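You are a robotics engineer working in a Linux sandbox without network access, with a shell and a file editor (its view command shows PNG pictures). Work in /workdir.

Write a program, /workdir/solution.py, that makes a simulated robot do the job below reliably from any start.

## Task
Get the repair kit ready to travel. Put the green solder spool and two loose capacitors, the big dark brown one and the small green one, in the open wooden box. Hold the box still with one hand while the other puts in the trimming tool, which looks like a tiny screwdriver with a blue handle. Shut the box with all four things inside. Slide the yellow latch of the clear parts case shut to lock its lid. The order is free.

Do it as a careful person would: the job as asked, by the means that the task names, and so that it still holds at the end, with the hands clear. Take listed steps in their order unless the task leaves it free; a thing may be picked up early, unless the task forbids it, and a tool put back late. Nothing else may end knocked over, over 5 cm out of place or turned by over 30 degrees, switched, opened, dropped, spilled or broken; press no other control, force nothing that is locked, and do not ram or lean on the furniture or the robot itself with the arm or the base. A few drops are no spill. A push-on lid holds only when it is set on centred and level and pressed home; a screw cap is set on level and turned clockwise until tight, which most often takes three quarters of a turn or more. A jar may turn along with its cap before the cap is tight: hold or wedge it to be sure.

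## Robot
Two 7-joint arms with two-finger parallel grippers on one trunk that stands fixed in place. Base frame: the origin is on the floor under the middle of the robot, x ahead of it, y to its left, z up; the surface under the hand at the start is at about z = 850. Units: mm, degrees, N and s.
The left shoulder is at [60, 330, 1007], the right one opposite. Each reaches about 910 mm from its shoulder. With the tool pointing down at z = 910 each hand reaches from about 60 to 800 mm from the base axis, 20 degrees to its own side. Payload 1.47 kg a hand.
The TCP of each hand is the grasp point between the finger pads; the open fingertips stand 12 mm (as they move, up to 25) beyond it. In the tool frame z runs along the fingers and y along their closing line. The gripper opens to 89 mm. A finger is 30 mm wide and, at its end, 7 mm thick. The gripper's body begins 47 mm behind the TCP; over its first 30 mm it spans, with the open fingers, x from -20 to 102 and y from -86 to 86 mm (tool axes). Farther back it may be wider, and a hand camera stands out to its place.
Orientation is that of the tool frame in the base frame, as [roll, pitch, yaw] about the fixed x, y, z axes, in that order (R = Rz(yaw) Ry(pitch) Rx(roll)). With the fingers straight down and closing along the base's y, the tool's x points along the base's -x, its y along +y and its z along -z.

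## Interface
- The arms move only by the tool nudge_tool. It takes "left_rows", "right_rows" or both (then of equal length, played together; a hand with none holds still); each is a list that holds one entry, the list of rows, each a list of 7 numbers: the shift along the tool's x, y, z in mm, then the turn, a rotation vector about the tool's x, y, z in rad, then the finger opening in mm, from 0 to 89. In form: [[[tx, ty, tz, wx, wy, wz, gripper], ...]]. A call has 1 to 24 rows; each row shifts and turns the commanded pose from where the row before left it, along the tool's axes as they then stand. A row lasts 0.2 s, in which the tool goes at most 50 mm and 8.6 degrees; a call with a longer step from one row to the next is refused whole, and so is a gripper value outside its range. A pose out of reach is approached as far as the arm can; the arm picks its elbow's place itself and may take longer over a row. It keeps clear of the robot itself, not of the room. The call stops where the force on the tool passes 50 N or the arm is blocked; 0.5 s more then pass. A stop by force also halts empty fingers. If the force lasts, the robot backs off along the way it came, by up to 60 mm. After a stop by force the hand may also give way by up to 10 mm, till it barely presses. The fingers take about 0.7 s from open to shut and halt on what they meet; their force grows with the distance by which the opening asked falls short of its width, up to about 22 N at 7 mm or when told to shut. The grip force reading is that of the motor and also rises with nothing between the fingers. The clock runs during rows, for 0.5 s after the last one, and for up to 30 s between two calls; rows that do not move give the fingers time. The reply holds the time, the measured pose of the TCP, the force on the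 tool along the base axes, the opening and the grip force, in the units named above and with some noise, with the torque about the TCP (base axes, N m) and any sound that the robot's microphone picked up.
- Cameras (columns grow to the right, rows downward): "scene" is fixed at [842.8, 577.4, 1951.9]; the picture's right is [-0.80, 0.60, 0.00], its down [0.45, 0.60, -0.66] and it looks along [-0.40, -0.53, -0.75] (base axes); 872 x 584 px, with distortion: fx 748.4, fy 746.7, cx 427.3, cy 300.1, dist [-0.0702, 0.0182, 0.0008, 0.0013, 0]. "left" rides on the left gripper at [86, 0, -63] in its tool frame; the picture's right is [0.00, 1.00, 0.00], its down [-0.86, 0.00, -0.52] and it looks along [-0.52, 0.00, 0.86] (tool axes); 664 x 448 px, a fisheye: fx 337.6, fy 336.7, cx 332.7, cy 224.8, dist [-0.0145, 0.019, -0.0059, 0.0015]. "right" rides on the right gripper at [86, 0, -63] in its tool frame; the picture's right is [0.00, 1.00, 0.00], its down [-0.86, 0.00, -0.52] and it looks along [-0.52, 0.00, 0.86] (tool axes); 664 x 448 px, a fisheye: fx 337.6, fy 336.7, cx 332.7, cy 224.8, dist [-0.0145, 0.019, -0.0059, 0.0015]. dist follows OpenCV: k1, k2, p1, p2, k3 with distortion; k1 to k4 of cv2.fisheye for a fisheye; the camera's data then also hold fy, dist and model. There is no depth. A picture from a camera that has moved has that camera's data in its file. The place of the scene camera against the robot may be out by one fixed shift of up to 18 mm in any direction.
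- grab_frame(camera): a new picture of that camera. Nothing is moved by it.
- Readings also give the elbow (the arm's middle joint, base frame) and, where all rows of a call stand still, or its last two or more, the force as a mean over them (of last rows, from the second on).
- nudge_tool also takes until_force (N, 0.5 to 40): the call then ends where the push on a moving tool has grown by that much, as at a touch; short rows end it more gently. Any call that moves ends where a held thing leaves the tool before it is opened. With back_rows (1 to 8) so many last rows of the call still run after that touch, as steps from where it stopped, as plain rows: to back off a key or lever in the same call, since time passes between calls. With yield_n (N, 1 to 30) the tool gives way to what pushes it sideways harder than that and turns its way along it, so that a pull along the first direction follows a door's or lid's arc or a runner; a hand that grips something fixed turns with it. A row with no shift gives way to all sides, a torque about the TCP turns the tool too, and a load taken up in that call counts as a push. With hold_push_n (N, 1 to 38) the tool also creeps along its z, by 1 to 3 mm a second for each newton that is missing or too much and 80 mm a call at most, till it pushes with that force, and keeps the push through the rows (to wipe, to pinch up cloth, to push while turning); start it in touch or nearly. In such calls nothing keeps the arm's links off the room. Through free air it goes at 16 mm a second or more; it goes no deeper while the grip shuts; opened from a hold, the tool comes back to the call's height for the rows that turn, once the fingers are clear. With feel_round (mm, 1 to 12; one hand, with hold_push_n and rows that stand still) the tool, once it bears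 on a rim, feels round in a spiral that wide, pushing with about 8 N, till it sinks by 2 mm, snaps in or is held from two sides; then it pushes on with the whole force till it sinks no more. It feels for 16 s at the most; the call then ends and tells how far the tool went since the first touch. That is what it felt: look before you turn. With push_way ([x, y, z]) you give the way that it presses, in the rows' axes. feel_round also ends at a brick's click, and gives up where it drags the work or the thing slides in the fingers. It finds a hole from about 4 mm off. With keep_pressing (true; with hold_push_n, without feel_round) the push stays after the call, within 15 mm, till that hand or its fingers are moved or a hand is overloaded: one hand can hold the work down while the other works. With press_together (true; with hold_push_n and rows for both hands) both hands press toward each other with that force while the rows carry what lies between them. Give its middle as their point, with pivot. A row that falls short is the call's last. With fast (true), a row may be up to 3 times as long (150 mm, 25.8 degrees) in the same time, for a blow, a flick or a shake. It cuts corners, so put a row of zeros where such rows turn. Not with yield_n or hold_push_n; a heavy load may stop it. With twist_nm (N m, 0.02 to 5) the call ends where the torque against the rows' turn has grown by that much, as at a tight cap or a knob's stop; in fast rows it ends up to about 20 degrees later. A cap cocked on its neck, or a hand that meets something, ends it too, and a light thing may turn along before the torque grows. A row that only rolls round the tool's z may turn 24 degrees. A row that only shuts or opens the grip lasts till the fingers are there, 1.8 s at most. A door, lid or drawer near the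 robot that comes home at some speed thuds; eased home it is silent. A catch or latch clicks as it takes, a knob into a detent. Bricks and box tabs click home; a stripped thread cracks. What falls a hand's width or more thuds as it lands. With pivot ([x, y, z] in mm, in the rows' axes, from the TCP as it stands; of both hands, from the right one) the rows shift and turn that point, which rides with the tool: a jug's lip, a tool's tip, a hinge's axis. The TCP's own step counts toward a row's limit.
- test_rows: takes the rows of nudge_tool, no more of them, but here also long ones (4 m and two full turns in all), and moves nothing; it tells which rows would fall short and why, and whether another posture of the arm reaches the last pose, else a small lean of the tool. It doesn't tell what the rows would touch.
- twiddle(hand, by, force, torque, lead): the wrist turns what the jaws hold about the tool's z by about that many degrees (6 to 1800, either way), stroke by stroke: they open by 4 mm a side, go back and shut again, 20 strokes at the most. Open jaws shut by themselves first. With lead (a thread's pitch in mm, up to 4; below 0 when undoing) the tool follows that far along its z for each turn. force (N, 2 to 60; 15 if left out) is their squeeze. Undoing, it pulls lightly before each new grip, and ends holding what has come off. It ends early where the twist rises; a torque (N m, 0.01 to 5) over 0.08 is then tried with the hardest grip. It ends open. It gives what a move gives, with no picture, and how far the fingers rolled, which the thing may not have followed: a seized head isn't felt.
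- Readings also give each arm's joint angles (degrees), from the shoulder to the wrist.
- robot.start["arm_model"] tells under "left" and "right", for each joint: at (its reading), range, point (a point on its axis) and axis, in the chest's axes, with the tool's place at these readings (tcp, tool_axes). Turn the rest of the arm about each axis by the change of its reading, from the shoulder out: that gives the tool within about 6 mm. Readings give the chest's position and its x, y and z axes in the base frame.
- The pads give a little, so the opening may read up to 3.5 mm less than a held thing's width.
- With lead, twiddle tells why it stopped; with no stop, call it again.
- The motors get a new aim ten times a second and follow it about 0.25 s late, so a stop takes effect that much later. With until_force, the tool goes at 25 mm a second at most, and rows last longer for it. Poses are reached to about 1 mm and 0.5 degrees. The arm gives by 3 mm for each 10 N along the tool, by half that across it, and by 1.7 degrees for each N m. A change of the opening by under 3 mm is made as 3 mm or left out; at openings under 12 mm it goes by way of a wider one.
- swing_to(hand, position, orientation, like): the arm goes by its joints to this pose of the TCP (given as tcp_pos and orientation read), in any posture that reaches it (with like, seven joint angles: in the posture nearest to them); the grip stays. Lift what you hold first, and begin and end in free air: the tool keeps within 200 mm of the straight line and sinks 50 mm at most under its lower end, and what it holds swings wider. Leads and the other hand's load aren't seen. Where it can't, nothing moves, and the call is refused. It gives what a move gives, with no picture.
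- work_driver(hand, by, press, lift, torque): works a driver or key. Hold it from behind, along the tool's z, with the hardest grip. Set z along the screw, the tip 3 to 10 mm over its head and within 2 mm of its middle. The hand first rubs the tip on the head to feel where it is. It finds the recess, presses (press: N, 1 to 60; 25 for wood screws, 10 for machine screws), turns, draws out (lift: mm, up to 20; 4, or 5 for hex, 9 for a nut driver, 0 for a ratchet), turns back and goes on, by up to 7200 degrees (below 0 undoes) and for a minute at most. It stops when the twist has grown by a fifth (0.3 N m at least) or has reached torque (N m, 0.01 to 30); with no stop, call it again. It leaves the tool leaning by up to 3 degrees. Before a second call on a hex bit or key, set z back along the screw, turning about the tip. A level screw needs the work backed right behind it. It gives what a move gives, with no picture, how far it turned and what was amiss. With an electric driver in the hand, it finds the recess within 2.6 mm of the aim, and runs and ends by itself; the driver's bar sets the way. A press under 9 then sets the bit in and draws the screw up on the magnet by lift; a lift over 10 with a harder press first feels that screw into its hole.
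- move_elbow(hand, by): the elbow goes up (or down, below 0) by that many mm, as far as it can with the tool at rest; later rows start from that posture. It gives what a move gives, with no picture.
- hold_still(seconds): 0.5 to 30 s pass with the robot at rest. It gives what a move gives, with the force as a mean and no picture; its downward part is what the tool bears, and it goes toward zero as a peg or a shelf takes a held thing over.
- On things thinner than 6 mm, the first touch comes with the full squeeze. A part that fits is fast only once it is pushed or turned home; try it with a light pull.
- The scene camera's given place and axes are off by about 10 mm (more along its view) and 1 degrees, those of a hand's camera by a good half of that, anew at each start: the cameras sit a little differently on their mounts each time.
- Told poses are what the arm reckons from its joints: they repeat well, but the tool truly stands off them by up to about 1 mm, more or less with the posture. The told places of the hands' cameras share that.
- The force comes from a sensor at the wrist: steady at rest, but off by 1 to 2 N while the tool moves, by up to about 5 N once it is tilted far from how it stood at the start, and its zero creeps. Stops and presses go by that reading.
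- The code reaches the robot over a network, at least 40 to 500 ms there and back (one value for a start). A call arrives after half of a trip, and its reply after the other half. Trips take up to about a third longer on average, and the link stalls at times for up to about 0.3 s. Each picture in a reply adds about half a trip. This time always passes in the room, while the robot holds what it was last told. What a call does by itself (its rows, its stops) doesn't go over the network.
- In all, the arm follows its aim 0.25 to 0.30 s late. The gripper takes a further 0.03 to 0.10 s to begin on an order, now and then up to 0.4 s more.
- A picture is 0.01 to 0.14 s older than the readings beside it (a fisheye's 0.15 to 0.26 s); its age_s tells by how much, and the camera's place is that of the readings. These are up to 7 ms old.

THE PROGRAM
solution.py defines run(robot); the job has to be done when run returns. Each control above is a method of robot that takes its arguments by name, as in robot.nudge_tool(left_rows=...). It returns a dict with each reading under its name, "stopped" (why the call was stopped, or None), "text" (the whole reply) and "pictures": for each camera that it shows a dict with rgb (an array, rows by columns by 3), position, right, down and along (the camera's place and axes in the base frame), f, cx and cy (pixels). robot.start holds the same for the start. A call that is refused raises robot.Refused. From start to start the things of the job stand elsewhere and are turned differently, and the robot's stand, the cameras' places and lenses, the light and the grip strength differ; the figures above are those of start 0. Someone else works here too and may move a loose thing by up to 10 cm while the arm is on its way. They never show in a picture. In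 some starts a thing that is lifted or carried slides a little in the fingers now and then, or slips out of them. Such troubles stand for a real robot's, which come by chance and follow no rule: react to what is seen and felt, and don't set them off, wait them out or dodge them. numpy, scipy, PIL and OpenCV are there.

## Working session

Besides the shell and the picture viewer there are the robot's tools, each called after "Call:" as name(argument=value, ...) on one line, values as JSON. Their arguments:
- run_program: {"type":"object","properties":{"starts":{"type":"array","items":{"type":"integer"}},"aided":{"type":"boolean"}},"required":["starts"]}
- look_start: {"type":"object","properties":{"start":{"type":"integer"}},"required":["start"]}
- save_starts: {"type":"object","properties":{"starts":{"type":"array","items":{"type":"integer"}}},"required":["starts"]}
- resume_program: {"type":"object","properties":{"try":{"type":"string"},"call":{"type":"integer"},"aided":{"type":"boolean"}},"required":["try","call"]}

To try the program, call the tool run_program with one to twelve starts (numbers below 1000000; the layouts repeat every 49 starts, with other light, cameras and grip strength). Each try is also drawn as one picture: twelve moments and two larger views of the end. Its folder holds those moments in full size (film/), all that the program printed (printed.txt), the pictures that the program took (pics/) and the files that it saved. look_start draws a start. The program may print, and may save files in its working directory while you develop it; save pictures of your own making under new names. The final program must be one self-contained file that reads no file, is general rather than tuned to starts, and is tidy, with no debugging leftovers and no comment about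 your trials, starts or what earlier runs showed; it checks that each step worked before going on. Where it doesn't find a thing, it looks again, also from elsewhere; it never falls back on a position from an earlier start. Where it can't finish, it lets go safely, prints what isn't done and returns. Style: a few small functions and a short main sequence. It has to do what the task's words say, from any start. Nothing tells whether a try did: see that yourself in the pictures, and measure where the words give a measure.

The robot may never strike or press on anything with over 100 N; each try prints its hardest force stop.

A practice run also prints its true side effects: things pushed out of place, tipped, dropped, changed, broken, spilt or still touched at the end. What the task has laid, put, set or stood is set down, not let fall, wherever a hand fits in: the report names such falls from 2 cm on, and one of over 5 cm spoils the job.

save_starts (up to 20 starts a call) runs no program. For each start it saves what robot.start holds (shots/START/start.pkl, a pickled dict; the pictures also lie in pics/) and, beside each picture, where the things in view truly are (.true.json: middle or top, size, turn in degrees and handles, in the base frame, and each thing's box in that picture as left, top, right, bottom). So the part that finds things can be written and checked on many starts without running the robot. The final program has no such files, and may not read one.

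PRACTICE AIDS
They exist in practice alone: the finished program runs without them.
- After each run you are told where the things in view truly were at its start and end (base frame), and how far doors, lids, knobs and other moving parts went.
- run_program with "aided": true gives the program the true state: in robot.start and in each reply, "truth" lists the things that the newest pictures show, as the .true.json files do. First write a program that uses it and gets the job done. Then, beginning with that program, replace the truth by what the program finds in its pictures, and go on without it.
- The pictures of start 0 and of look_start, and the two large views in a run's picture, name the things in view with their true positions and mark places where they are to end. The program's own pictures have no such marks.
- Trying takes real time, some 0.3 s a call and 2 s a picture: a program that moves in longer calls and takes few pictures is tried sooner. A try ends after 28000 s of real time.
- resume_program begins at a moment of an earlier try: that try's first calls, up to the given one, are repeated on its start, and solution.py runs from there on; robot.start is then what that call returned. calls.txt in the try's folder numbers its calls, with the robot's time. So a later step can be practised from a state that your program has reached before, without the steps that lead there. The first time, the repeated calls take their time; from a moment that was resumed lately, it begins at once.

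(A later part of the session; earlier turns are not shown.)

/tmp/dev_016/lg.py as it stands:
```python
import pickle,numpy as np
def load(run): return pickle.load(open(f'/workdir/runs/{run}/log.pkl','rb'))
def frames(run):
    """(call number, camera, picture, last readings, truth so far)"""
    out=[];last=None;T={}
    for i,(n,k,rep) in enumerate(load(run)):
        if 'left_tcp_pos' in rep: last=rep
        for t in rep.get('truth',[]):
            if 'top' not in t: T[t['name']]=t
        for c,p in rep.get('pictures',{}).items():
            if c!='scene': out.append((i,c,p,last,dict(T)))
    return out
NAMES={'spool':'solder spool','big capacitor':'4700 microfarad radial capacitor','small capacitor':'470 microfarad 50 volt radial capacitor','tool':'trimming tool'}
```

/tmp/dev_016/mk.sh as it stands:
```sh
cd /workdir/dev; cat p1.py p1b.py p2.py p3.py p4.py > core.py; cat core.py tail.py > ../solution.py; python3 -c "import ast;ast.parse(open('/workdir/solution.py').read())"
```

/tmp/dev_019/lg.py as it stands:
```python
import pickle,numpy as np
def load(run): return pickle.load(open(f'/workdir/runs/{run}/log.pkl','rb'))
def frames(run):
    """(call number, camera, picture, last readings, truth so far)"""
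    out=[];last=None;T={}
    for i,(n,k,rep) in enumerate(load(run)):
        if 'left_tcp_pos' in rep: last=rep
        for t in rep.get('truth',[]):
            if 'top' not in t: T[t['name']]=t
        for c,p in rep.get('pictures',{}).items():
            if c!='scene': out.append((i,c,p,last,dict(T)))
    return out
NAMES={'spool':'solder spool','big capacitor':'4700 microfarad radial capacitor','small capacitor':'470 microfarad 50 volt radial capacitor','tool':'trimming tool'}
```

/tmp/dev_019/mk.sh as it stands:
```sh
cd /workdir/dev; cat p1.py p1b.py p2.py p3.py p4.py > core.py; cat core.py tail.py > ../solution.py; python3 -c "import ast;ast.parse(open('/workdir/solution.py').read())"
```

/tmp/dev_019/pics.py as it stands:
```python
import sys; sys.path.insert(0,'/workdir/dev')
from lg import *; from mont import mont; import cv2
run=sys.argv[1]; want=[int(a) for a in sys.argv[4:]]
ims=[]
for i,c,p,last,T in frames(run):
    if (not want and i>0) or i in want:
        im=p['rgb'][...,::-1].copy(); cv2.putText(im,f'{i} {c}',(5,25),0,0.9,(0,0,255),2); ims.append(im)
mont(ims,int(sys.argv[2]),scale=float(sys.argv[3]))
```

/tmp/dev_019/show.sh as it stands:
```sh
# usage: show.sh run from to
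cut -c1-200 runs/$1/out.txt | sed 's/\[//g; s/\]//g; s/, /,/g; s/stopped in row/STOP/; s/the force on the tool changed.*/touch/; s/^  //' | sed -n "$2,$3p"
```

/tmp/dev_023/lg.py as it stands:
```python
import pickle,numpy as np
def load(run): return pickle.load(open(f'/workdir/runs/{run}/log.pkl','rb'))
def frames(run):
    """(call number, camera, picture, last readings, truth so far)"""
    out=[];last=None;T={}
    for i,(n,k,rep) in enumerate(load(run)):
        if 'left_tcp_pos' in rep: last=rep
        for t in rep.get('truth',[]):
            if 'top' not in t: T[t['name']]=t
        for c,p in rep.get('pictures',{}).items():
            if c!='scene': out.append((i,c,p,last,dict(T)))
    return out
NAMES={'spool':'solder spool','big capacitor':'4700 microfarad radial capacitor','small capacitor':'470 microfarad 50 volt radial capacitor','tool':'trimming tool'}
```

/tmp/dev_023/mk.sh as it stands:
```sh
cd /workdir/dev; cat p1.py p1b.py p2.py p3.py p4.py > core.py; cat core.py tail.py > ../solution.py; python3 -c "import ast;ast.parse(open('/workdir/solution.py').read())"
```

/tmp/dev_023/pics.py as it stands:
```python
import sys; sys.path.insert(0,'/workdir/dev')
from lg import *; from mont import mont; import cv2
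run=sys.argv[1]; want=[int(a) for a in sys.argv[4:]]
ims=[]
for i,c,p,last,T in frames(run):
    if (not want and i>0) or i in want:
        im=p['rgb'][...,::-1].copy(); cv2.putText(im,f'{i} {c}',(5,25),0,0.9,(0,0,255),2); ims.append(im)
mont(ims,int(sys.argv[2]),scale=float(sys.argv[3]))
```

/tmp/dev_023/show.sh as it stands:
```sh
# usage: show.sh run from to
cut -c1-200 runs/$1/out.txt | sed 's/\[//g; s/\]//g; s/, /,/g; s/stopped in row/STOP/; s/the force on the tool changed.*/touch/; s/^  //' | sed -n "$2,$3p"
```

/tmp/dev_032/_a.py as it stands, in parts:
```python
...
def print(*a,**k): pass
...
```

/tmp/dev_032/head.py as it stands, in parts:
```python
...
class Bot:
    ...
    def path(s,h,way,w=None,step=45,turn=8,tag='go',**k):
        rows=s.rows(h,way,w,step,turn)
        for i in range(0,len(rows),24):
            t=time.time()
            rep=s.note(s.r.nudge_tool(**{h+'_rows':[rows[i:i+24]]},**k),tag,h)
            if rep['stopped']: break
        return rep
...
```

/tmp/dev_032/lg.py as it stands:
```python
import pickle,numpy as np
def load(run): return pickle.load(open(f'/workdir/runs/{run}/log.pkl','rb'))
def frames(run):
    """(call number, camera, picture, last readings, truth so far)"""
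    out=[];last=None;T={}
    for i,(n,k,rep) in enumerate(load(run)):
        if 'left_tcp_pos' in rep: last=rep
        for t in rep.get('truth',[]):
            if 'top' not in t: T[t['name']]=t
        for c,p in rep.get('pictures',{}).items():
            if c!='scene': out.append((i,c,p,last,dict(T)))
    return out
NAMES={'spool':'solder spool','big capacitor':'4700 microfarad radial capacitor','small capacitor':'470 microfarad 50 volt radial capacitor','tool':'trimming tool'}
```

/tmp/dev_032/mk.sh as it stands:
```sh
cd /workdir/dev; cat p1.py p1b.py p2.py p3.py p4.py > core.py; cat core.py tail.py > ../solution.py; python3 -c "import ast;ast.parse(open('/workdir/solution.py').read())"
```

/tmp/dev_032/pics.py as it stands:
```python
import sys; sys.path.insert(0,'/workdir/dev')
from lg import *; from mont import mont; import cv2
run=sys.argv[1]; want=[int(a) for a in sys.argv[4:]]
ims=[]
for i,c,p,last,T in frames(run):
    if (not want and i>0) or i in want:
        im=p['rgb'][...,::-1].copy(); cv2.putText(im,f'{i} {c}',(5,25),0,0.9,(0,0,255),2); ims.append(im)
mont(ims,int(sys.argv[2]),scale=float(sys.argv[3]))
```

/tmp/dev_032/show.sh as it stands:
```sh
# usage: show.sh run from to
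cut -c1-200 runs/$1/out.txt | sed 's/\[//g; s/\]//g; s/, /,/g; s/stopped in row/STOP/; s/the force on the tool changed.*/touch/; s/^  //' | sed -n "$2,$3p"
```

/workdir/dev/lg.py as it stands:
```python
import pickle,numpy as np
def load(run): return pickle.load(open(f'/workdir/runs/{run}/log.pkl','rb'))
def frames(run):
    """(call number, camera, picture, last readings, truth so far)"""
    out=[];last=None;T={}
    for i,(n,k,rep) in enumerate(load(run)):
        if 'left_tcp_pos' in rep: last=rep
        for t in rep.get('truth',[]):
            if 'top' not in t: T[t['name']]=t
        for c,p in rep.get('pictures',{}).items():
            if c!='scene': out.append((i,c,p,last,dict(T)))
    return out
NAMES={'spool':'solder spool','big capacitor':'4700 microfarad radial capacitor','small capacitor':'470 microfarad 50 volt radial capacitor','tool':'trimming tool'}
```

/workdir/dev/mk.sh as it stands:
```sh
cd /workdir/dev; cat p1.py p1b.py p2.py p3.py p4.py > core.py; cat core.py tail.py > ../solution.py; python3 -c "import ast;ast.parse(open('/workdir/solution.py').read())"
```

```bash
cd /workdir; sed -n 119,125p runs/035_start86/calls.txt | cut -c1-160; python3 - <<'E'
import sys; sys.path.insert(0,'/workdir/dev')
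from lg import *
L=load('035_start86')
rows=[r for i in (121,122,123) for r in L[i][1]['left_rows'][0]]
print(len(rows),rows[0],rows[-1])
open('/workdir/solution.py','w').write(f'''
ROWS={[[round(x,5) for x in r] for r in rows]}
def run(robot):
    for i in range(0,len(ROWS),3):
        r=robot.nudge_tool(left_rows=[ROWS[i:i+3]])
        t=robot.grab_frame(camera="left")["truth"]
        lid=[x for x in (t if isinstance(t,list) else t.get("things",t)) if "box lid" in str(x)]
        if i==0: print(str(lid)[:500])
        print(r["left_tcp_pos"][2],"thud" in r["text"],[v for k,v in lid[0].items() if isinstance(v,(int,float))] if lid else None,end="; ")
''')
E
```

```text
119 249.6 s nudge_tool
120 252.9 s nudge_tool
121 258.6 s nudge_tool
122 264.1 s nudge_tool
123 269.7 s nudge_tool
124 273.7 s nudge_tool
125 275.6 s nudge_tool
72 [0.0, -0.2526173343701669, 0.2867697266910251, -2.0479579854279987e-18, 1.9527256849266145e-18, 1.8050591413932594e-18, 70.0] [1.8317093798804056e-15, -0.33523564017462143, -0.1935483870967742, -1.2552000555849024e-18, 1.1968318714066349e-18, 1.1063265705313525e-18, 70.0]
```

Call:
resume_program(try="035_start86", call=120, aided=true)

```text
start 86: the program ran to its end; ended at 294 s after 48 calls; force stops 0; side effects: none; picture: runs/037_start86/film.png
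truly, at the start (base frame, mm): solder spool middle [283.0, 27.0, 861.0], turned -58.0 degrees; wooden box top [389.0, 158.0, 860.0], turned 159.0 degrees; 4700 microfarad radial capacitor middle [303.0, -265.0, 859.0], turned -170.0 degrees; wooden box middle [389.0, 158.0, 873.0], turned 159.0 degrees; 470 microfarad 50 volt radial capacitor middle [293.0, -333.0, 856.0], turned 28.0 degrees; trimming tool middle [452.0, -178.0, 854.0], turned 103.0 degrees; wooden box lid middle [449.0, 135.0, 942.0], turned to 105.0 degrees (shut 0.0, open 105.0); case latch middle [674.0, -249.0, 907.0], slid to 0.0 (shut 12.0, open 0.0); 1000 microfarad axial capacitor middle [528.0, -15.0, 862.0], turned 22.0 degrees; 1000 microfarad axial capacitor middle [560.0, 3.0, 858.0], turned 33.0 degrees; 1000 microfarad axial capacitor middle [539.0, -28.0, 857.0], turned -160.0 degrees; empty label core middle [400.0, -360.0, 863.0], turned -90.0 degrees; 1000 microfarad axial capacitor middle [525.0, -48.0, 857.0], turned -27.0 degrees; 1000 microfarad axial capacitor middle [571.0, -11.0, 857.0], turned 30.0 degrees; 1000 microfarad axial capacitor middle [592.0, 26.0, 860.0], turned 29.0 degrees; 1000 microfarad axial capacitor middle [561.0, -38.0, 857.0], turned 44.0 degrees
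truly, at the end (base frame, mm): wooden box middle [389.0, 158.0, 873.0], turned 159.0 degrees; wooden box lid middle [389.0, 159.0, 900.0], turned to -0.0 degrees (shut 0.0, open 105.0); case latch middle [674.0, -249.0, 907.0], slid to 0.0 (shut 12.0, open 0.0); 1000 microfarad axial capacitor middle [528.0, -15.0, 862.0], turned 22.0 degrees; 1000 microfarad axial capacitor middle [560.0, 3.0, 858.0], turned 33.0 degrees; 1000 microfarad axial capacitor middle [539.0, -28.0, 857.0], turned -160.0 degrees; 1000 microfarad axial capacitor middle [592.0, 26.0, 860.0], turned 29.0 degrees; 1000 microfarad axial capacitor middle [571.0, -11.0, 857.0], turned 30.0 degrees; 1000 microfarad axial capacitor middle [525.0, -48.0, 857.0], turned -27.0 degrees; 1000 microfarad axial capacitor middle [595.0, 0.0, 858.0], turned -20.0 degrees; 1000 microfarad axial capacitor middle [561.0, -38.0, 857.0], turned 44.0 degrees; 1000 microfarad axial capacitor middle [584.0, -22.0, 857.0], turned -146.0 degrees; 1000 microfarad axial capacitor middle [621.0, 13.0, 858.0], turned 23.0 degrees; 1000 microfarad axial capacitor middle [548.0, -64.0, 858.0], turned -14.0 degrees; 1000 microfarad axial capacitor middle [577.0, -54.0, 857.0], turned -80.0 degrees; 1000 microfarad axial capacitor middle [617.0, -17.0, 857.0], turned -71.0 degrees
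truly, parts that move: wooden box lid turns from 0 (shut) to 105 (open) degrees: 105 at the start, 0 to 105 on the way, -0 at the end; case latch slides from 12 (shut) to 0 (open) mm: 0 at the start, 0 to 0 on the way, 0 at the end; tester switch slides from 0 (shut) to 14 (open) mm: 0 at the start, 0 to 0 on the way, 0 at the end
[{'name': 'wooden box lid', 'centre': [390.0, 158.0, 908.0], 'handles': [[353.0, 204.0, 917.0]], 'moves': 'turns', 'axis': [0.36, 0.93, 0.0], 'pivot': [434.0, 141.0, 896.0], 'now': 9.6, 'shut_open': [0.0, 105.0]}]
938.2 False [9.6]; 937.1 False [9.0]; 936.4 False [8.5]; 935.2 False [7.1]; 933.1 False [5.9]; 931.9 False [4.9]; 931.0 False [4.3]; 929.9 False [3.7]; 928.9 False [3.2]; 927.8 False [2.6]; 926.7 False [1.9]; 925.5 False [1.3]; 924.5 False [0.6]; 923.4 False [0.0]; 922.5 False [-0.0]; 921.5 False [-0.0]; 920.3 False [-0.0]; 919.3 False [-0.0]; 918.3 False [-0.0]; 918.3 False [-0.0]; 918.5 False [-0.0]; 918.5 False [-0.0]; 918.7 False [-0.0]; 918.6 False [-0.0];
```

```bash
cd /workdir; sh dev/mk.sh; wc -l solution.py
```

```text
1431 solution.py
```

Call:
run_program(starts=[123,124,125,126,127,128,129,130,131,132,133])

```text
start 123: the program ran to its end; ended at 285 s after 149 calls; force stops 0; side effects: none; picture: runs/038_start123/film.png
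truly, at the start (base frame, mm): solder spool middle [414.0, -91.0, 861.0], turned -17.0 degrees; wooden box top [337.0, 211.0, 860.0], turned 129.0 degrees; 4700 microfarad radial capacitor middle [250.0, 82.0, 859.0], turned -104.0 degrees; wooden box middle [337.0, 211.0, 873.0], turned 129.0 degrees; 470 microfarad 50 volt radial capacitor middle [405.0, -191.0, 856.0], turned -3.0 degrees; trimming tool middle [242.0, -323.0, 854.0], turned -95.0 degrees; wooden box lid middle [378.0, 162.0, 942.0], turned to 105.0 degrees (shut 0.0, open 105.0); case latch middle [624.0, -299.0, 907.0], slid to 0.0 (shut 12.0, open 0.0); 1000 microfarad axial capacitor middle [475.0, -98.0, 857.0], turned -27.0 degrees; 1000 microfarad axial capacitor middle [500.0, -134.0, 857.0], turned -14.0 degrees; 1000 microfarad axial capacitor middle [498.0, -114.0, 858.0], turned -14.0 degrees; 1000 microfarad axial capacitor middle [523.0, -169.0, 857.0], turned -26.0 degrees; 1000 microfarad axial capacitor middle [478.0, -65.0, 862.0], turned 22.0 degrees; 1000 microfarad axial capacitor middle [489.0, -78.0, 857.0], turned -160.0 degrees; 1000 microfarad axial capacitor middle [526.0, -154.0, 860.0], turned 157.0 degrees; 1000 microfarad axial capacitor middle [524.0, -125.0, 857.0], turned -25.0 degrees
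truly, at the end (base frame, mm): solder spool middle [357.0, 213.0, 871.0], turned 155.0 degrees; wooden box top [338.0, 210.0, 860.0], turned 128.0 degrees; 4700 microfarad radial capacitor middle [315.0, 184.0, 869.0], turned 128.0 degrees; wooden box middle [338.0, 210.0, 873.0], turned 128.0 degrees; 470 microfarad 50 volt radial capacitor middle [355.0, 250.0, 866.0], turned 129.0 degrees; trimming tool middle [314.0, 208.0, 864.0], turned 40.0 degrees; wooden box lid middle [338.0, 211.0, 900.0], turned to -0.0 degrees (shut 0.0, open 105.0); case latch middle [640.0, -302.0, 907.0], slid to 12.4 (shut 12.0, open 0.0)
truly, parts that move: wooden box lid turns from 0 (shut) to 105 (open) degrees: 105 at the start, -0 to 105 on the way, -0 at the end; case latch slides from 12 (shut) to 0 (open) mm: 0 at the start, 0 to 12.5 on the way, 12.4 at the end; tester switch slides from 0 (shut) to 14 (open) mm: 0 at the start, 0 to 0 on the way, 0 at the end; tester start key slides from 0 (shut) to 2 (open) mm: -0 at the start, -0 to -0 on the way, -0 at the end; tester dial turns from 0 (shut) to 120 (open) degrees: 0 at the start, 0 to 0 on the way, 0 at the end; parts case lid turns from 0 (shut) to 180 (open) degrees: -0 at the start, -0 to -0 on the way, -0 at the end
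The repair kit is ready to travel.
cpu 19 calls 150

start 124: the program ran to its end; ended at 297 s after 145 calls; force stops 0; side effects: none; picture: runs/038_start124/film.png
truly, at the start (base frame, mm): solder spool middle [405.0, -90.0, 861.0], turned -162.0 degrees; wooden box top [394.0, 186.0, 860.0], turned 42.0 degrees; 4700 microfarad radial capacitor middle [389.0, -155.0, 859.0], turned 146.0 degrees; wooden box middle [394.0, 186.0, 873.0], turned 42.0 degrees; 470 microfarad 50 volt radial capacitor middle [441.0, -292.0, 856.0], turned -137.0 degrees; trimming tool middle [451.0, -201.0, 854.0], turned 70.0 degrees; wooden box lid middle [347.0, 143.0, 942.0], turned to 105.0 degrees (shut 0.0, open 105.0); case latch middle [624.0, -299.0, 907.0], slid to 0.0 (shut 12.0, open 0.0); 1000 microfarad axial capacitor middle [475.0, -98.0, 857.0], turned -27.0 degrees; 1000 microfarad axial capacitor middle [500.0, -134.0, 857.0], turned -14.0 degrees; empty label core middle [350.0, -410.0, 863.0], turned -90.0 degrees; 1000 microfarad axial capacitor middle [498.0, -114.0, 858.0], turned -14.0 degrees; 1000 microfarad axial capacitor middle [523.0, -169.0, 857.0], turned -26.0 degrees; 1000 microfarad axial capacitor middle [478.0, -65.0, 862.0], turned 22.0 degrees; 1000 microfarad axial capacitor middle [510.0, -47.0, 858.0], turned 33.0 degrees; 1000 microfarad axial capacitor middle [526.0, -154.0, 860.0], turned 157.0 degrees
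truly, at the end (base frame, mm): solder spool middle [370.0, 192.0, 871.0], turned -69.0 degrees; wooden box top [395.0, 185.0, 860.0], turned 42.0 degrees; 4700 microfarad radial capacitor middle [407.0, 149.0, 872.0], turned -138.0 degrees; wooden box middle [395.0, 185.0, 873.0], turned 42.0 degrees; 470 microfarad 50 volt radial capacitor middle [379.0, 227.0, 866.0], turned -158.0 degrees; trimming tool middle [419.0, 177.0, 864.0], turned 129.0 degrees; wooden box lid middle [395.0, 185.0, 900.0], turned to -0.0 degrees (shut 0.0, open 105.0); case latch middle [639.0, -302.0, 907.0], slid to 12.4 (shut 12.0, open 0.0)
truly, parts that move: wooden box lid turns from 0 (shut) to 105 (open) degrees: 105 at the start, -0 to 105 on the way, -0 at the end; case latch slides from 12 (shut) to 0 (open) mm: 0 at the start, 0 to 12.5 on the way, 12.4 at the end; tester switch slides from 0 (shut) to 14 (open) mm: 0 at the start, 0 to 0 on the way, 0 at the end; tester start key slides from 0 (shut) to 2 (open) mm: -0 at the start, -0 to -0 on the way, -0 at the end; tester dial turns from 0 (shut) to 120 (open) degrees: 0 at the start, 0 to 0 on the way, 0 at the end; tester cover turns from 0 (shut) to 100 (open) degrees: -0 at the start, -0 to -0 on the way, -0 at the end; parts case lid turns from 0 (shut) to 180 (open) degrees: -0 at the start, -0 to -0 on the way, -0 at the end
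The repair kit is ready to travel.
cpu 19 calls 146

start 125: the program ran to its end; ended at 300 s after 148 calls; force stops 0; side effects: none; picture: runs/038_start125/film.png
truly, at the start (base frame, mm): solder spool middle [355.0, -81.0, 861.0], turned 3.0 degrees; wooden box top [264.0, 73.0, 860.0], turned 116.0 degrees; 4700 microfarad radial capacitor middle [402.0, 82.0, 859.0], turned -90.0 degrees; wooden box middle [264.0, 73.0, 873.0], turned 116.0 degrees; 470 microfarad 50 volt radial capacitor middle [270.0, -229.0, 856.0], turned -137.0 degrees; trimming tool middle [215.0, -66.0, 854.0], turned -60.0 degrees; wooden box lid middle [292.0, 16.0, 942.0], turned to 105.0 degrees (shut 0.0, open 105.0); case latch middle [574.0, -249.0, 907.0], slid to 0.0 (shut 12.0, open 0.0); 1000 microfarad axial capacitor middle [428.0, -15.0, 862.0], turned 22.0 degrees; 1000 microfarad axial capacitor middle [460.0, 3.0, 858.0], turned 33.0 degrees; 1000 microfarad axial capacitor middle [492.0, 26.0, 860.0], turned 29.0 degrees; 1000 microfarad axial capacitor middle [439.0, -28.0, 857.0], turned -160.0 degrees; 1000 microfarad axial capacitor middle [471.0, -11.0, 857.0], turned 30.0 degrees; 1000 microfarad axial capacitor middle [495.0, 0.0, 858.0], turned -20.0 degrees; 1000 microfarad axial capacitor middle [425.0, -48.0, 857.0], turned -27.0 degrees; 1000 microfarad axial capacitor middle [461.0, -38.0, 857.0], turned 44.0 degrees
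truly, at the end (base frame, mm): solder spool middle [289.0, 67.0, 871.0], turned 131.0 degrees; wooden box top [266.0, 70.0, 860.0], turned 114.0 degrees; 4700 microfarad radial capacitor middle [241.0, 51.0, 869.0], turned 90.0 degrees; wooden box middle [266.0, 70.0, 873.0], turned 114.0 degrees; 470 microfarad 50 volt radial capacitor middle [299.0, 100.0, 866.0], turned -66.0 degrees; trimming tool middle [250.0, 79.0, 864.0], turned 21.0 degrees; wooden box lid middle [267.0, 70.0, 900.0], turned to -0.0 degrees (shut 0.0, open 105.0); case latch middle [588.0, -252.0, 907.0], slid to 12.5 (shut 12.0, open 0.0)
truly, parts that move: wooden box lid turns from 0 (shut) to 105 (open) degrees: 105 at the start, -0 to 105 on the way, -0 at the end; case latch slides from 12 (shut) to 0 (open) mm: 0 at the start, 0 to 12.5 on the way, 12.5 at the end; parts scale tare button slides from 0 (shut) to 2 (open) mm: -0 at the start, -0 to -0 on the way, -0 at the end; tester cover turns from 0 (shut) to 100 (open) degrees: -0 at the start, -0 to -0 on the way, -0 at the end; tester switch slides from 0 (shut) to 14 (open) mm: 0 at the start, 0 to 0 on the way, 0 at the end; parts case lid turns from 0 (shut) to 180 (open) degrees: -0 at the start, -0 to -0 on the way, -0 at the end
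The repair kit is ready to travel.
cpu 26 calls 149

start 126: the program ran to its end; ended at 351 s after 149 calls; force stops 0; side effects: none; picture: runs/038_start126/film.png
truly, at the start (base frame, mm): solder spool middle [346.0, -115.0, 861.0], turned 107.0 degrees; wooden box top [256.0, 178.0, 860.0], turned 148.0 degrees; 4700 microfarad radial capacitor middle [330.0, -50.0, 859.0], turned 29.0 degrees; wooden box middle [256.0, 178.0, 873.0], turned 148.0 degrees; 470 microfarad 50 volt radial capacitor middle [240.0, -249.0, 856.0], turned -7.0 degrees; trimming tool middle [402.0, -171.0, 854.0], turned 5.0 degrees; wooden box lid middle [311.0, 145.0, 942.0], turned to 105.0 degrees (shut 0.0, open 105.0); case latch middle [574.0, -249.0, 907.0], slid to 0.0 (shut 12.0, open 0.0); 1000 microfarad axial capacitor middle [428.0, -15.0, 862.0], turned 22.0 degrees; 1000 microfarad axial capacitor middle [460.0, 3.0, 858.0], turned 33.0 degrees; 1000 microfarad axial capacitor middle [492.0, 26.0, 860.0], turned 29.0 degrees; 1000 microfarad axial capacitor middle [439.0, -28.0, 857.0], turned -160.0 degrees; 1000 microfarad axial capacitor middle [471.0, -11.0, 857.0], turned 30.0 degrees; 1000 microfarad axial capacitor middle [473.0, -119.0, 857.0], turned -26.0 degrees; film capacitor middle [486.0, -194.0, 854.0], turned -136.0 degrees; 1000 microfarad axial capacitor middle [495.0, 0.0, 858.0], turned -20.0 degrees
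truly, at the end (base frame, mm): solder spool middle [277.0, 189.0, 871.0], turned -46.0 degrees; wooden box middle [255.0, 179.0, 873.0], turned 148.0 degrees; 470 microfarad 50 volt radial capacitor middle [262.0, 224.0, 866.0], turned -157.0 degrees; trimming tool middle [230.0, 167.0, 864.0], turned 72.0 degrees; wooden box lid middle [255.0, 180.0, 900.0], turned to -0.0 degrees (shut 0.0, open 105.0); case latch middle [590.0, -252.0, 907.0], slid to 12.5 (shut 12.0, open 0.0); parts scale tare button middle [439.0, 745.0, 869.0], slid to -0.0 (shut 0.0, open 2.0); tester cover middle [464.0, 622.0, 920.0], turned to -0.0 degrees (shut 0.0, open 100.0)
truly, parts that move: wooden box lid turns from 0 (shut) to 105 (open) degrees: 105 at the start, -0 to 105 on the way, -0 at the end; case latch slides from 12 (shut) to 0 (open) mm: 0 at the start, 0 to 12.5 on the way, 12.5 at the end; parts scale tare button slides from 0 (shut) to 2 (open) mm: -0 at the start, -0 to -0 on the way, -0 at the end; tester cover turns from 0 (shut) to 100 (open) degrees: -0 at the start, -0 to -0 on the way, -0 at the end; tester switch slides from 0 (shut) to 14 (open) mm: 0 at the start, 0 to 0 on the way, 0 at the end; parts case lid turns from 0 (shut) to 180 (open) degrees: -0 at the start, -0 to -0 on the way, -0 at the end
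The repair kit is ready to travel.
cpu 24 calls 150

start 127: the program ran to its end; ended at 326 s after 147 calls; force stops 0; side effects: none; picture: runs/038_start127/film.png
truly, at the start (base frame, mm): solder spool middle [254.0, -226.0, 861.0], turned -83.0 degrees; wooden box top [422.0, 202.0, 860.0], turned -86.0 degrees; 4700 microfarad radial capacitor middle [349.0, -129.0, 859.0], turned -26.0 degrees; wooden box middle [422.0, 202.0, 873.0], turned -86.0 degrees; 470 microfarad 50 volt radial capacitor middle [419.0, -158.0, 856.0], turned -69.0 degrees; trimming tool middle [352.0, -185.0, 854.0], turned 24.0 degrees; wooden box lid middle [417.0, 266.0, 942.0], turned to 105.0 degrees (shut 0.0, open 105.0); case latch middle [624.0, -249.0, 907.0], slid to 0.0 (shut 12.0, open 0.0); 1000 microfarad axial capacitor middle [478.0, -15.0, 862.0], turned 22.0 degrees; 1000 microfarad axial capacitor middle [510.0, 3.0, 858.0], turned 33.0 degrees; 1000 microfarad axial capacitor middle [500.0, -84.0, 857.0], turned -14.0 degrees; 1000 microfarad axial capacitor middle [475.0, -48.0, 857.0], turned -27.0 degrees; 1000 microfarad axial capacitor middle [489.0, -28.0, 857.0], turned -160.0 degrees; 1000 microfarad axial capacitor middle [523.0, -119.0, 857.0], turned -26.0 degrees; 1000 microfarad axial capacitor middle [498.0, -64.0, 858.0], turned -14.0 degrees; 1000 microfarad axial capacitor middle [521.0, -11.0, 857.0], turned 30.0 degrees
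truly, at the end (base frame, mm): solder spool middle [402.0, 214.0, 871.0], turned -176.0 degrees; wooden box top [422.0, 203.0, 860.0], turned -85.0 degrees; 4700 microfarad radial capacitor middle [456.0, 212.0, 875.0], turned -85.0 degrees; wooden box middle [422.0, 203.0, 873.0], turned -85.0 degrees; 470 microfarad 50 volt radial capacitor middle [386.0, 181.0, 866.0], turned -85.0 degrees; trimming tool middle [445.0, 193.0, 864.0], turned -174.0 degrees; wooden box lid middle [422.0, 203.0, 900.0], turned to -0.0 degrees (shut 0.0, open 105.0); case latch middle [639.0, -252.0, 907.0], slid to 12.5 (shut 12.0, open 0.0)
truly, parts that move: wooden box lid turns from 0 (shut) to 105 (open) degrees: 105 at the start, -0 to 105 on the way, -0 at the end; case latch slides from 12 (shut) to 0 (open) mm: 0 at the start, 0 to 12.5 on the way, 12.5 at the end; tester switch slides from 0 (shut) to 14 (open) mm: 0 at the start, 0 to 0 on the way, 0 at the end; tester start key slides from 0 (shut) to 2 (open) mm: -0 at the start, -0 to -0 on the way, -0 at the end; tester dial turns from 0 (shut) to 120 (open) degrees: 0 at the start, 0 to 0 on the way, 0 at the end; tester cover turns from 0 (shut) to 100 (open) degrees: -0 at the start, -0 to -0 on the way, -0 at the end; parts scale tare button slides from 0 (shut) to 2 (open) mm: -0 at the start, -0 to -0 on the way, -0 at the end; parts case lid turns from 0 (shut) to 180 (open) degrees: -0 at the start, -0 to -0 on the way, -0 at the end
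The repair kit is ready to travel.
cpu 21 calls 148

start 128: the program ran to its end; ended at 438 s after 211 calls; force stops 0; side effects: none; picture: runs/038_start128/film.png
truly, at the start (base frame, mm): solder spool middle [425.0, -178.0, 861.0], turned -30.0 degrees; wooden box top [365.0, 27.0, 860.0], turned -174.0 degrees; 4700 microfarad radial capacitor middle [279.0, 85.0, 859.0], turned -108.0 degrees; wooden box middle [365.0, 27.0, 873.0], turned -174.0 degrees; 470 microfarad 50 volt radial capacitor middle [265.0, -262.0, 856.0], turned 27.0 degrees; trimming tool middle [394.0, -113.0, 854.0], turned -21.0 degrees; wooden box lid middle [429.0, 34.0, 942.0], turned to 105.0 degrees (shut 0.0, open 105.0); case latch middle [624.0, -299.0, 907.0], slid to 0.0 (shut 12.0, open 0.0); 1000 microfarad axial capacitor middle [475.0, -98.0, 857.0], turned -27.0 degrees; 1000 microfarad axial capacitor middle [500.0, -134.0, 857.0], turned -14.0 degrees; 1000 microfarad axial capacitor middle [498.0, -114.0, 858.0], turned -14.0 degrees; 1000 microfarad axial capacitor middle [523.0, -169.0, 857.0], turned -26.0 degrees; 1000 microfarad axial capacitor middle [478.0, -65.0, 862.0], turned 22.0 degrees; 1000 microfarad axial capacitor middle [526.0, -154.0, 860.0], turned 157.0 degrees; 1000 microfarad axial capacitor middle [510.0, -47.0, 858.0], turned 33.0 degrees; 1000 microfarad axial capacitor middle [489.0, -78.0, 857.0], turned -160.0 degrees
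truly, at the end (base frame, mm): solder spool middle [377.0, 44.0, 871.0], turned -5.0 degrees; wooden box top [364.0, 25.0, 860.0], turned -175.0 degrees; 4700 microfarad radial capacitor middle [375.0, -8.0, 869.0], turned -175.0 degrees; wooden box middle [364.0, 25.0, 873.0], turned -175.0 degrees; 470 microfarad 50 volt radial capacitor middle [341.0, 60.0, 866.0], turned -175.0 degrees; trimming tool middle [354.0, 2.0, 864.0], turned 98.0 degrees; wooden box lid middle [364.0, 26.0, 900.0], turned to -0.0 degrees (shut 0.0, open 105.0); case latch middle [639.0, -302.0, 907.0], slid to 12.5 (shut 12.0, open 0.0)
truly, parts that move: wooden box lid turns from 0 (shut) to 105 (open) degrees: 105 at the start, -0 to 105 on the way, -0 at the end; case latch slides from 12 (shut) to 0 (open) mm: 0 at the start, 0 to 12.5 on the way, 12.5 at the end; tester switch slides from 0 (shut) to 14 (open) mm: 0 at the start, 0 to 0 on the way, 0 at the end; tester start key slides from 0 (shut) to 2 (open) mm: -0 at the start, -0 to -0 on the way, -0 at the end; tester dial turns from 0 (shut) to 120 (open) degrees: 0 at the start, 0 to 0 on the way, 0 at the end; parts case lid turns from 0 (shut) to 180 (open) degrees: -0 at the start, -0 to -0 on the way, -0 at the end
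pack: the right hand did not get there (stopped in row 9 (right hand): the held thing left the tool; the commanded pose is now the measured one)
The repair kit is ready to travel.
cpu 34 calls 212

start 129: the program ran to its end; ended at 375 s after 184 calls; force stops 0; side effects: none; picture: runs/038_start129/film.png
truly, at the start (base frame, mm): solder spool middle [356.0, 7.0, 861.0], turned -64.0 degrees; wooden box top [406.0, 184.0, 860.0], turned -170.0 degrees; 4700 microfarad radial capacitor middle [334.0, -183.0, 859.0], turned -152.0 degrees; wooden box middle [406.0, 184.0, 873.0], turned -170.0 degrees; 470 microfarad 50 volt radial capacitor middle [254.0, -216.0, 856.0], turned -178.0 degrees; trimming tool middle [325.0, -110.0, 854.0], turned 64.0 degrees; wooden box lid middle [469.0, 196.0, 942.0], turned to 105.0 degrees (shut 0.0, open 105.0); case latch middle [624.0, -199.0, 907.0], slid to 0.0 (shut 12.0, open 0.0); empty label core middle [350.0, -310.0, 863.0], turned -90.0 degrees; 1000 microfarad axial capacitor middle [500.0, -34.0, 857.0], turned -14.0 degrees; 1000 microfarad axial capacitor middle [523.0, -69.0, 857.0], turned -26.0 degrees; film capacitor middle [536.0, -144.0, 854.0], turned -136.0 degrees; 1000 microfarad axial capacitor middle [475.0, 2.0, 857.0], turned -27.0 degrees; 1000 microfarad axial capacitor middle [498.0, -14.0, 858.0], turned -14.0 degrees; 1000 microfarad axial capacitor middle [526.0, -54.0, 860.0], turned 157.0 degrees; 1000 microfarad axial capacitor middle [542.0, -85.0, 860.0], turned 46.0 degrees
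truly, at the end (base frame, mm): solder spool middle [423.0, 167.0, 871.0], turned -176.0 degrees; wooden box top [406.0, 183.0, 860.0], turned -170.0 degrees; 4700 microfarad radial capacitor middle [417.0, 220.0, 869.0], turned 10.0 degrees; wooden box middle [406.0, 183.0, 873.0], turned -170.0 degrees; 470 microfarad 50 volt radial capacitor middle [400.0, 148.0, 866.0], turned -12.0 degrees; trimming tool middle [392.0, 202.0, 866.0], turned -80.0 degrees; wooden box lid middle [405.0, 183.0, 900.0], turned to -0.0 degrees (shut 0.0, open 105.0); case latch middle [638.0, -201.0, 907.0], slid to 12.5 (shut 12.0, open 0.0)
truly, parts that move: wooden box lid turns from 0 (shut) to 105 (open) degrees: 105 at the start, -0 to 105 on the way, -0 at the end; case latch slides from 12 (shut) to 0 (open) mm: 0 at the start, 0 to 12.5 on the way, 12.5 at the end; tester switch slides from 0 (shut) to 14 (open) mm: 0 at the start, 0 to 0 on the way, 0 at the end; parts case lid turns from 0 (shut) to 180 (open) degrees: -0 at the start, -0 to -0 on the way, -0 at the end
pack: the fingers missed the spool
The repair kit is ready to travel.
cpu 27 calls 185

start 130: the program ran to its end; ended at 302 s after 151 calls; force stops 0; side effects: none; picture: runs/038_start130/film.png
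truly, at the start (base frame, mm): solder spool middle [327.0, -136.0, 861.0], turned -106.0 degrees; wooden box top [412.0, 99.0, 860.0], turned 86.0 degrees; 4700 microfarad radial capacitor middle [385.0, -256.0, 859.0], turned -145.0 degrees; wooden box middle [412.0, 99.0, 873.0], turned 86.0 degrees; 470 microfarad 50 volt radial capacitor middle [228.0, -273.0, 856.0], turned -109.0 degrees; trimming tool middle [401.0, -172.0, 854.0], turned -122.0 degrees; wooden box lid middle [408.0, 35.0, 942.0], turned to 105.0 degrees (shut 0.0, open 105.0); case latch middle [624.0, -249.0, 907.0], slid to 0.0 (shut 12.0, open 0.0); empty label core middle [350.0, -360.0, 863.0], turned -90.0 degrees; 1000 microfarad axial capacitor middle [500.0, -84.0, 857.0], turned -14.0 degrees; 1000 microfarad axial capacitor middle [523.0, -119.0, 857.0], turned -26.0 degrees; 1000 microfarad axial capacitor middle [475.0, -48.0, 857.0], turned -27.0 degrees; film capacitor middle [536.0, -194.0, 854.0], turned -136.0 degrees; 1000 microfarad axial capacitor middle [498.0, -64.0, 858.0], turned -14.0 degrees; 1000 microfarad axial capacitor middle [526.0, -104.0, 860.0], turned 157.0 degrees; 1000 microfarad axial capacitor middle [542.0, -135.0, 860.0], turned 46.0 degrees
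truly, at the end (base frame, mm): solder spool middle [393.0, 87.0, 871.0], turned 38.0 degrees; wooden box top [412.0, 98.0, 860.0], turned 86.0 degrees; 4700 microfarad radial capacitor middle [444.0, 80.0, 869.0], turned -94.0 degrees; wooden box middle [412.0, 98.0, 873.0], turned 86.0 degrees; 470 microfarad 50 volt radial capacitor middle [366.0, 113.0, 866.0], turned -77.0 degrees; trimming tool middle [434.0, 112.0, 864.0], turned 174.0 degrees; wooden box lid middle [413.0, 98.0, 900.0], turned to -0.0 degrees (shut 0.0, open 105.0); case latch middle [640.0, -251.0, 907.0], slid to 12.5 (shut 12.0, open 0.0)
truly, parts that move: wooden box lid turns from 0 (shut) to 105 (open) degrees: 105 at the start, -0 to 105 on the way, -0 at the end; case latch slides from 12 (shut) to 0 (open) mm: 0 at the start, 0 to 12.5 on the way, 12.5 at the end; tester switch slides from 0 (shut) to 14 (open) mm: 0 at the start, 0 to 0 on the way, 0 at the end; parts case lid turns from 0 (shut) to 180 (open) degrees: -0 at the start, -0 to -0 on the way, -0 at the end
The repair kit is ready to travel.
cpu 17 calls 152

start 131: the program ran to its end; ended at 397 s after 175 calls; force stops 0; side effects: none; picture: runs/038_start131/film.png
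truly, at the start (base frame, mm): solder spool middle [202.0, -208.0, 861.0], turned 44.0 degrees; wooden box top [380.0, 176.0, 860.0], turned 145.0 degrees; 4700 microfarad radial capacitor middle [369.0, -7.0, 859.0], turned 145.0 degrees; wooden box middle [380.0, 176.0, 873.0], turned 145.0 degrees; 470 microfarad 50 volt radial capacitor middle [180.0, 73.0, 856.0], turned 155.0 degrees; trimming tool middle [415.0, -176.0, 854.0], turned 4.0 degrees; wooden box lid middle [432.0, 139.0, 942.0], turned to 105.0 degrees (shut 0.0, open 105.0); case latch middle [574.0, -249.0, 907.0], slid to 0.0 (shut 12.0, open 0.0); 1000 microfarad axial capacitor middle [450.0, -84.0, 857.0], turned -14.0 degrees; 1000 microfarad axial capacitor middle [473.0, -119.0, 857.0], turned -26.0 degrees; 1000 microfarad axial capacitor middle [425.0, -48.0, 857.0], turned -27.0 degrees; 1000 microfarad axial capacitor middle [448.0, -64.0, 858.0], turned -14.0 degrees; 1000 microfarad axial capacitor middle [476.0, -104.0, 860.0], turned 157.0 degrees; 1000 microfarad axial capacitor middle [492.0, -135.0, 860.0], turned 46.0 degrees; 1000 microfarad axial capacitor middle [474.0, -75.0, 857.0], turned -25.0 degrees; film capacitor middle [486.0, -194.0, 854.0], turned -136.0 degrees
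truly, at the end (base frame, mm): solder spool middle [403.0, 182.0, 873.0], turned 136.0 degrees; wooden box top [383.0, 174.0, 860.0], turned 144.0 degrees; 4700 microfarad radial capacitor middle [374.0, 136.0, 869.0], turned -41.0 degrees; wooden box middle [383.0, 174.0, 873.0], turned 144.0 degrees; 470 microfarad 50 volt radial capacitor middle [393.0, 211.0, 866.0], turned -39.0 degrees; trimming tool middle [361.0, 165.0, 865.0], turned 51.0 degrees; wooden box lid middle [383.0, 175.0, 900.0], turned to -0.0 degrees (shut 0.0, open 105.0); case latch middle [590.0, -252.0, 907.0], slid to 12.5 (shut 12.0, open 0.0)
truly, parts that move: wooden box lid turns from 0 (shut) to 105 (open) degrees: 105 at the start, -0 to 105 on the way, -0 at the end; case latch slides from 12 (shut) to 0 (open) mm: 0 at the start, 0 to 12.5 on the way, 12.5 at the end; parts scale tare button slides from 0 (shut) to 2 (open) mm: -0 at the start, -0 to -0 on the way, -0 at the end; tester cover turns from 0 (shut) to 100 (open) degrees: -0 at the start, -0 to -0 on the way, -0 at the end; tester switch slides from 0 (shut) to 14 (open) mm: 0 at the start, 0 to 0 on the way, 0 at the end; parts case lid turns from 0 (shut) to 180 (open) degrees: -0 at the start, -0 to -0 on the way, -0 at the end
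pack: the left hand did not get there (None)
The repair kit is ready to travel.
cpu 34 calls 176

start 132: the program ran to its end; ended at 265 s after 144 calls; force stops 0; side effects: none; picture: runs/038_start132/film.png
truly, at the start (base frame, mm): solder spool middle [389.0, -42.0, 861.0], turned -101.0 degrees; wooden box top [436.0, 146.0, 860.0], turned 30.0 degrees; 4700 microfarad radial capacitor middle [300.0, 111.0, 859.0], turned -46.0 degrees; wooden box middle [436.0, 146.0, 873.0], turned 30.0 degrees; 470 microfarad 50 volt radial capacitor middle [290.0, -88.0, 856.0], turned -16.0 degrees; trimming tool middle [310.0, -257.0, 854.0], turned -62.0 degrees; wooden box lid middle [381.0, 114.0, 942.0], turned to 105.0 degrees (shut 0.0, open 105.0); case latch middle [674.0, -249.0, 907.0], slid to 0.0 (shut 12.0, open 0.0); 1000 microfarad axial capacitor middle [525.0, -48.0, 857.0], turned -27.0 degrees; 1000 microfarad axial capacitor middle [550.0, -84.0, 857.0], turned -14.0 degrees; 1000 microfarad axial capacitor middle [548.0, -64.0, 858.0], turned -14.0 degrees; 1000 microfarad axial capacitor middle [573.0, -119.0, 857.0], turned -26.0 degrees; 1000 microfarad axial capacitor middle [528.0, -15.0, 862.0], turned 22.0 degrees; empty label core middle [400.0, -360.0, 863.0], turned -90.0 degrees; 1000 microfarad axial capacitor middle [539.0, -28.0, 857.0], turned -160.0 degrees; 1000 microfarad axial capacitor middle [576.0, -104.0, 860.0], turned 157.0 degrees
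truly, at the end (base frame, mm): solder spool middle [416.0, 157.0, 871.0], turned -13.0 degrees; wooden box top [436.0, 146.0, 860.0], turned 29.0 degrees; 4700 microfarad radial capacitor middle [446.0, 112.0, 874.0], turned 29.0 degrees; wooden box middle [436.0, 146.0, 873.0], turned 29.0 degrees; 470 microfarad 50 volt radial capacitor middle [437.0, 189.0, 866.0], turned 30.0 degrees; trimming tool middle [457.0, 133.0, 864.0], turned 116.0 degrees; wooden box lid middle [437.0, 146.0, 900.0], turned to -0.0 degrees (shut 0.0, open 105.0); case latch middle [689.0, -252.0, 907.0], slid to 12.5 (shut 12.0, open 0.0)
truly, parts that move: wooden box lid turns from 0 (shut) to 105 (open) degrees: 105 at the start, -0 to 105 on the way, -0 at the end; case latch slides from 12 (shut) to 0 (open) mm: 0 at the start, 0 to 12.5 on the way, 12.5 at the end; tester switch slides from 0 (shut) to 14 (open) mm: 0 at the start, 0 to 0 on the way, 0 at the end; parts case lid turns from 0 (shut) to 180 (open) degrees: -0 at the start, -0 to -0 on the way, -0 at the end
The repair kit is ready to travel.
cpu 18 calls 145

start 133: the program ran to its end; ended at 492 s after 211 calls; force stops 0; side effects: none; picture: runs/038_start133/film.png
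truly, at the start (base frame, mm): solder spool middle [315.0, 44.0, 861.0], turned -125.0 degrees; wooden box top [385.0, 232.0, 860.0], turned 167.0 degrees; 4700 microfarad radial capacitor middle [221.0, -247.0, 859.0], turned -89.0 degrees; wooden box middle [385.0, 232.0, 873.0], turned 167.0 degrees; 470 microfarad 50 volt radial capacitor middle [303.0, -415.0, 856.0], turned 67.0 degrees; trimming tool middle [325.0, -228.0, 854.0], turned -106.0 degrees; wooden box lid middle [447.0, 218.0, 942.0], turned to 105.0 degrees (shut 0.0, open 105.0); case latch middle [624.0, -299.0, 907.0], slid to 0.0 (shut 12.0, open 0.0); 1000 microfarad axial capacitor middle [475.0, -98.0, 857.0], turned -27.0 degrees; 1000 microfarad axial capacitor middle [500.0, -134.0, 857.0], turned -14.0 degrees; 1000 microfarad axial capacitor middle [498.0, -114.0, 858.0], turned -14.0 degrees; 1000 microfarad axial capacitor middle [478.0, -65.0, 862.0], turned 22.0 degrees; 1000 microfarad axial capacitor middle [489.0, -78.0, 857.0], turned -160.0 degrees; 1000 microfarad axial capacitor middle [523.0, -169.0, 857.0], turned -26.0 degrees; 1000 microfarad axial capacitor middle [511.0, -88.0, 857.0], turned 44.0 degrees; 1000 microfarad axial capacitor middle [526.0, -154.0, 860.0], turned 157.0 degrees
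truly, at the end (base frame, mm): solder spool middle [383.0, 303.0, 871.0], turned 83.0 degrees; wooden box top [378.0, 322.0, 860.0], turned 151.0 degrees; 4700 microfarad radial capacitor middle [420.0, 336.0, 869.0], turned 63.0 degrees; wooden box middle [378.0, 322.0, 873.0], turned 151.0 degrees; 470 microfarad 50 volt radial capacitor middle [342.0, 298.0, 866.0], turned 153.0 degrees; trimming tool middle [378.0, 346.0, 864.0], turned -122.0 degrees; wooden box lid middle [377.0, 323.0, 900.0], turned to -0.0 degrees (shut 0.0, open 105.0); case latch middle [640.0, -302.0, 907.0], slid to 12.5 (shut 12.0, open 0.0)
truly, parts that move: wooden box lid turns from 0 (shut) to 105 (open) degrees: 105 at the start, -0 to 105 on the way, -0 at the end; case latch slides from 12 (shut) to 0 (open) mm: 0 at the start, 0 to 12.5 on the way, 12.5 at the end; tester switch slides from 0 (shut) to 14 (open) mm: 0 at the start, 0 to 0 on the way, 0 at the end; tester start key slides from 0 (shut) to 2 (open) mm: -0 at the start, -0 to -0 on the way, -0 at the end; tester dial turns from 0 (shut) to 120 (open) degrees: 0 at the start, 0 to 0 on the way, 0 at the end; tester cover turns from 0 (shut) to 100 (open) degrees: -0 at the start, -0 to -0 on the way, -0 at the end; printer switch slides from 0 (shut) to 14 (open) mm: 0 at the start, 0 to 0 on the way, 0 at the end; parts case lid turns from 0 (shut) to 180 (open) degrees: -0 at the start, -0 to -0 on the way, -0 at the end
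pack: the fingers did not get hold of the box's wall
The repair kit is ready to travel.
cpu 32 calls 212
```

```bash
cd /workdir; grep -n "down big\|shut_lid>look\|put_in>look" runs/038_start126/out.txt | cut -c1-70; n=$(grep -n "did not get there" runs/038_start131/out.txt | head -1 | cut -d: -f1); sh dev/show.sh 038_start131 $((n-7)) $((n+3)) | cut -c1-140; echo; n=$(grep -n "did not get there" runs/038_start128/out.txt | head -1 | cut -d: -f1); sh dev/show.sh 038_start128 $((n-4)) $((n-1)) | cut -c1-140; grep "plan\|seen" runs/038_start128/out.txt runs/038_start129/out.txt -h | grep -i "spool\|tool" | cut -c1-90; cd dev; python3 pics.py 038_start126 1 0.8 $(grep "shut_lid>look" ../runs/038_start126/out.txt | awk '{print $2}')
```

```text
37:  # 41 put_in>look grab_frame right 
65:  # 66 put_in>look grab_frame right 
88:  # 86 put_in>look grab_frame left 
111:  # 106 put_in>look grab_frame left 
115:  down big capacitor [-10.5  35.2  18.6] 180
123:  # 117 shut_lid>look grab_frame left 
# 71 160 let_go>grip l 390.4,216.0,886.7 F 0.2,-0.4,-0.6 w 19.2 q 11,-17,8,148,3,48,162 
# 72 162 pack>put_in l 389.2,217.3,979.0 F 0.3,-0.4,-0.6 w 19.2 q 11,-24,7,138,3,66,161 
plan spool left True   0.  -0. -57. -14. -18.  22. None
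# 73 164 line_up>travel l 389.4,217.0,1119.6 F 0.2,-0.1,-0.7 w 19.2 q 9,-24,7,115,3,89,160 
# 74 168 travel>swing l 203.9,-207.4,1119.5 F 0.6,-0.1,-0.3 w 19.2 q 74,19,2,68,-1,94,132 
# 75 172 line_up>travel l 210.2,-207.4,938.8 F 0.3,-0.4,-0.2 w 19.2 q 72,18,2,98,-1,64,132 
# 76 174 line_up>travel l 210.2,-207.4,938.7 F 0.4,-0.3,-0.2 w 19.2 q 72,18,2,98,-1,64,132 
pack: the left hand did not get there (None)
# 77 175 free_hands l 209.8,-208.2,987.7 F 0.5,-0.1,-0.2 w 19.2 q 72,17,3,92,-1,71,132 
# 78 178 park>travel l 209.8,-208.0,1119.4 F 0.0,-0.6,-0.7 w 19.2 q 72,19,3,67,-1,94,132 
# 79 183 travel>swing l 100.0,740.0,1119.9 F 0.1,-0.2,0.1 w 19.2 q -81,-12,-3,104,-1,88,6 

# 80 165 pick_up>grip r 426.9,-177.7,874.5 F -0.3,-0.4,0.3 w 43.2 q 23,-6,-1,140,0,46,4 
# 81 167 pack>pick_up r 427.0,-177.6,937.5 F -0.1,-0.1,-0.8 w 43.2 q 23,-12,0,135,0,57,4 
route 18 900.0 -70.0 0.2
# 82 170 put_in>travel r 340.2,-114.6,938.9 F -0.5,0.0,0.1 w 32.4 q 37,-22,1,144,0,57,-40 STOP 9 (right hand): the held thing left the tool;
  plan tool right True [  0.  -0. -57.] [12. 36. 10.] [[-0.0, 0.6, -0.8], [43.8, -46.1, 58
  seen tool [ 376.5 -106.9  850. ] -21 off 1.1 -1 doubt 0.031 (-0.23, 7)
  plan spool right True [  0.  -0. -57.] [-14. -19.  19.] None
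  seen spool [ 426.6 -177.3  850. ] -162 off 2.6 0 doubt 0.023 
  plan spool left True [  0.   0. -57.] [-14. -19.  20.] None
  seen spool [253.4 -85.8 850. ] 113 off 1.3 0 doubt 0.027 
  plan tool left True [  0.  -0. -57.] [ 12. -36.  10.] [[-0.0, -0.6, -0.8], [43.8, 46.1, 
  seen tool [ 315.8 -128.4  850. ] 63 off 2.1 -1 doubt 0.037 (0.4, 6)
  plan spool left True [  0.  -0. -57.] [-14.  19.  21.] None
  seen spool [356.5   6.2 850. ] 126 off 0.6 0 doubt 0.03 
  plan spool left True [  0.   0. -57.] [-14.  20.  20.] None
  seen spool [285.9 -14.3 850. ] 118 off 0.9 0 doubt 0.028 
```

View /tmp/a.png

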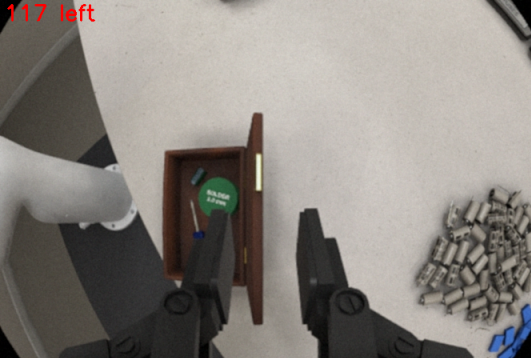

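```bash
cd /workdir/runs/038_start126/film; ls; python3 - <<'E'
import cv2,glob,numpy as np
f=sorted(glob.glob('*.png'))[7:11]
ims=[cv2.imread(x) for x in f]
out=[]
for im,n in zip(ims,f):
    b,g,r=im.astype(int).transpose(2,0,1); m=((r-g>22)&(r-b>28)&(r<150)).astype(np.uint8)
    m=cv2.blur(m.astype(np.float32),(41,41)); y,x=np.unravel_index(m.argmax(),m.shape)
    p=cv2.copyMakeBorder(im,90,90,90,90,0)[y:y+180,x:x+180]
    p=cv2.resize(p,None,fx=1.7,fy=1.7,interpolation=cv2.INTER_CUBIC); cv2.putText(p,n,(3,18),0,0.6,(0,0,255),2); out.append(p)
cv2.imwrite('/tmp/a.png',np.hstack(out))
E
```

```text
00_0s.png
01_20s.png
02_56s.png
03_74s.png
04_97s.png
05_116s.png
06_147s.png
07_175s.png
08_208s.png
09_245s.png
10_307s.png
11_351s.png
```

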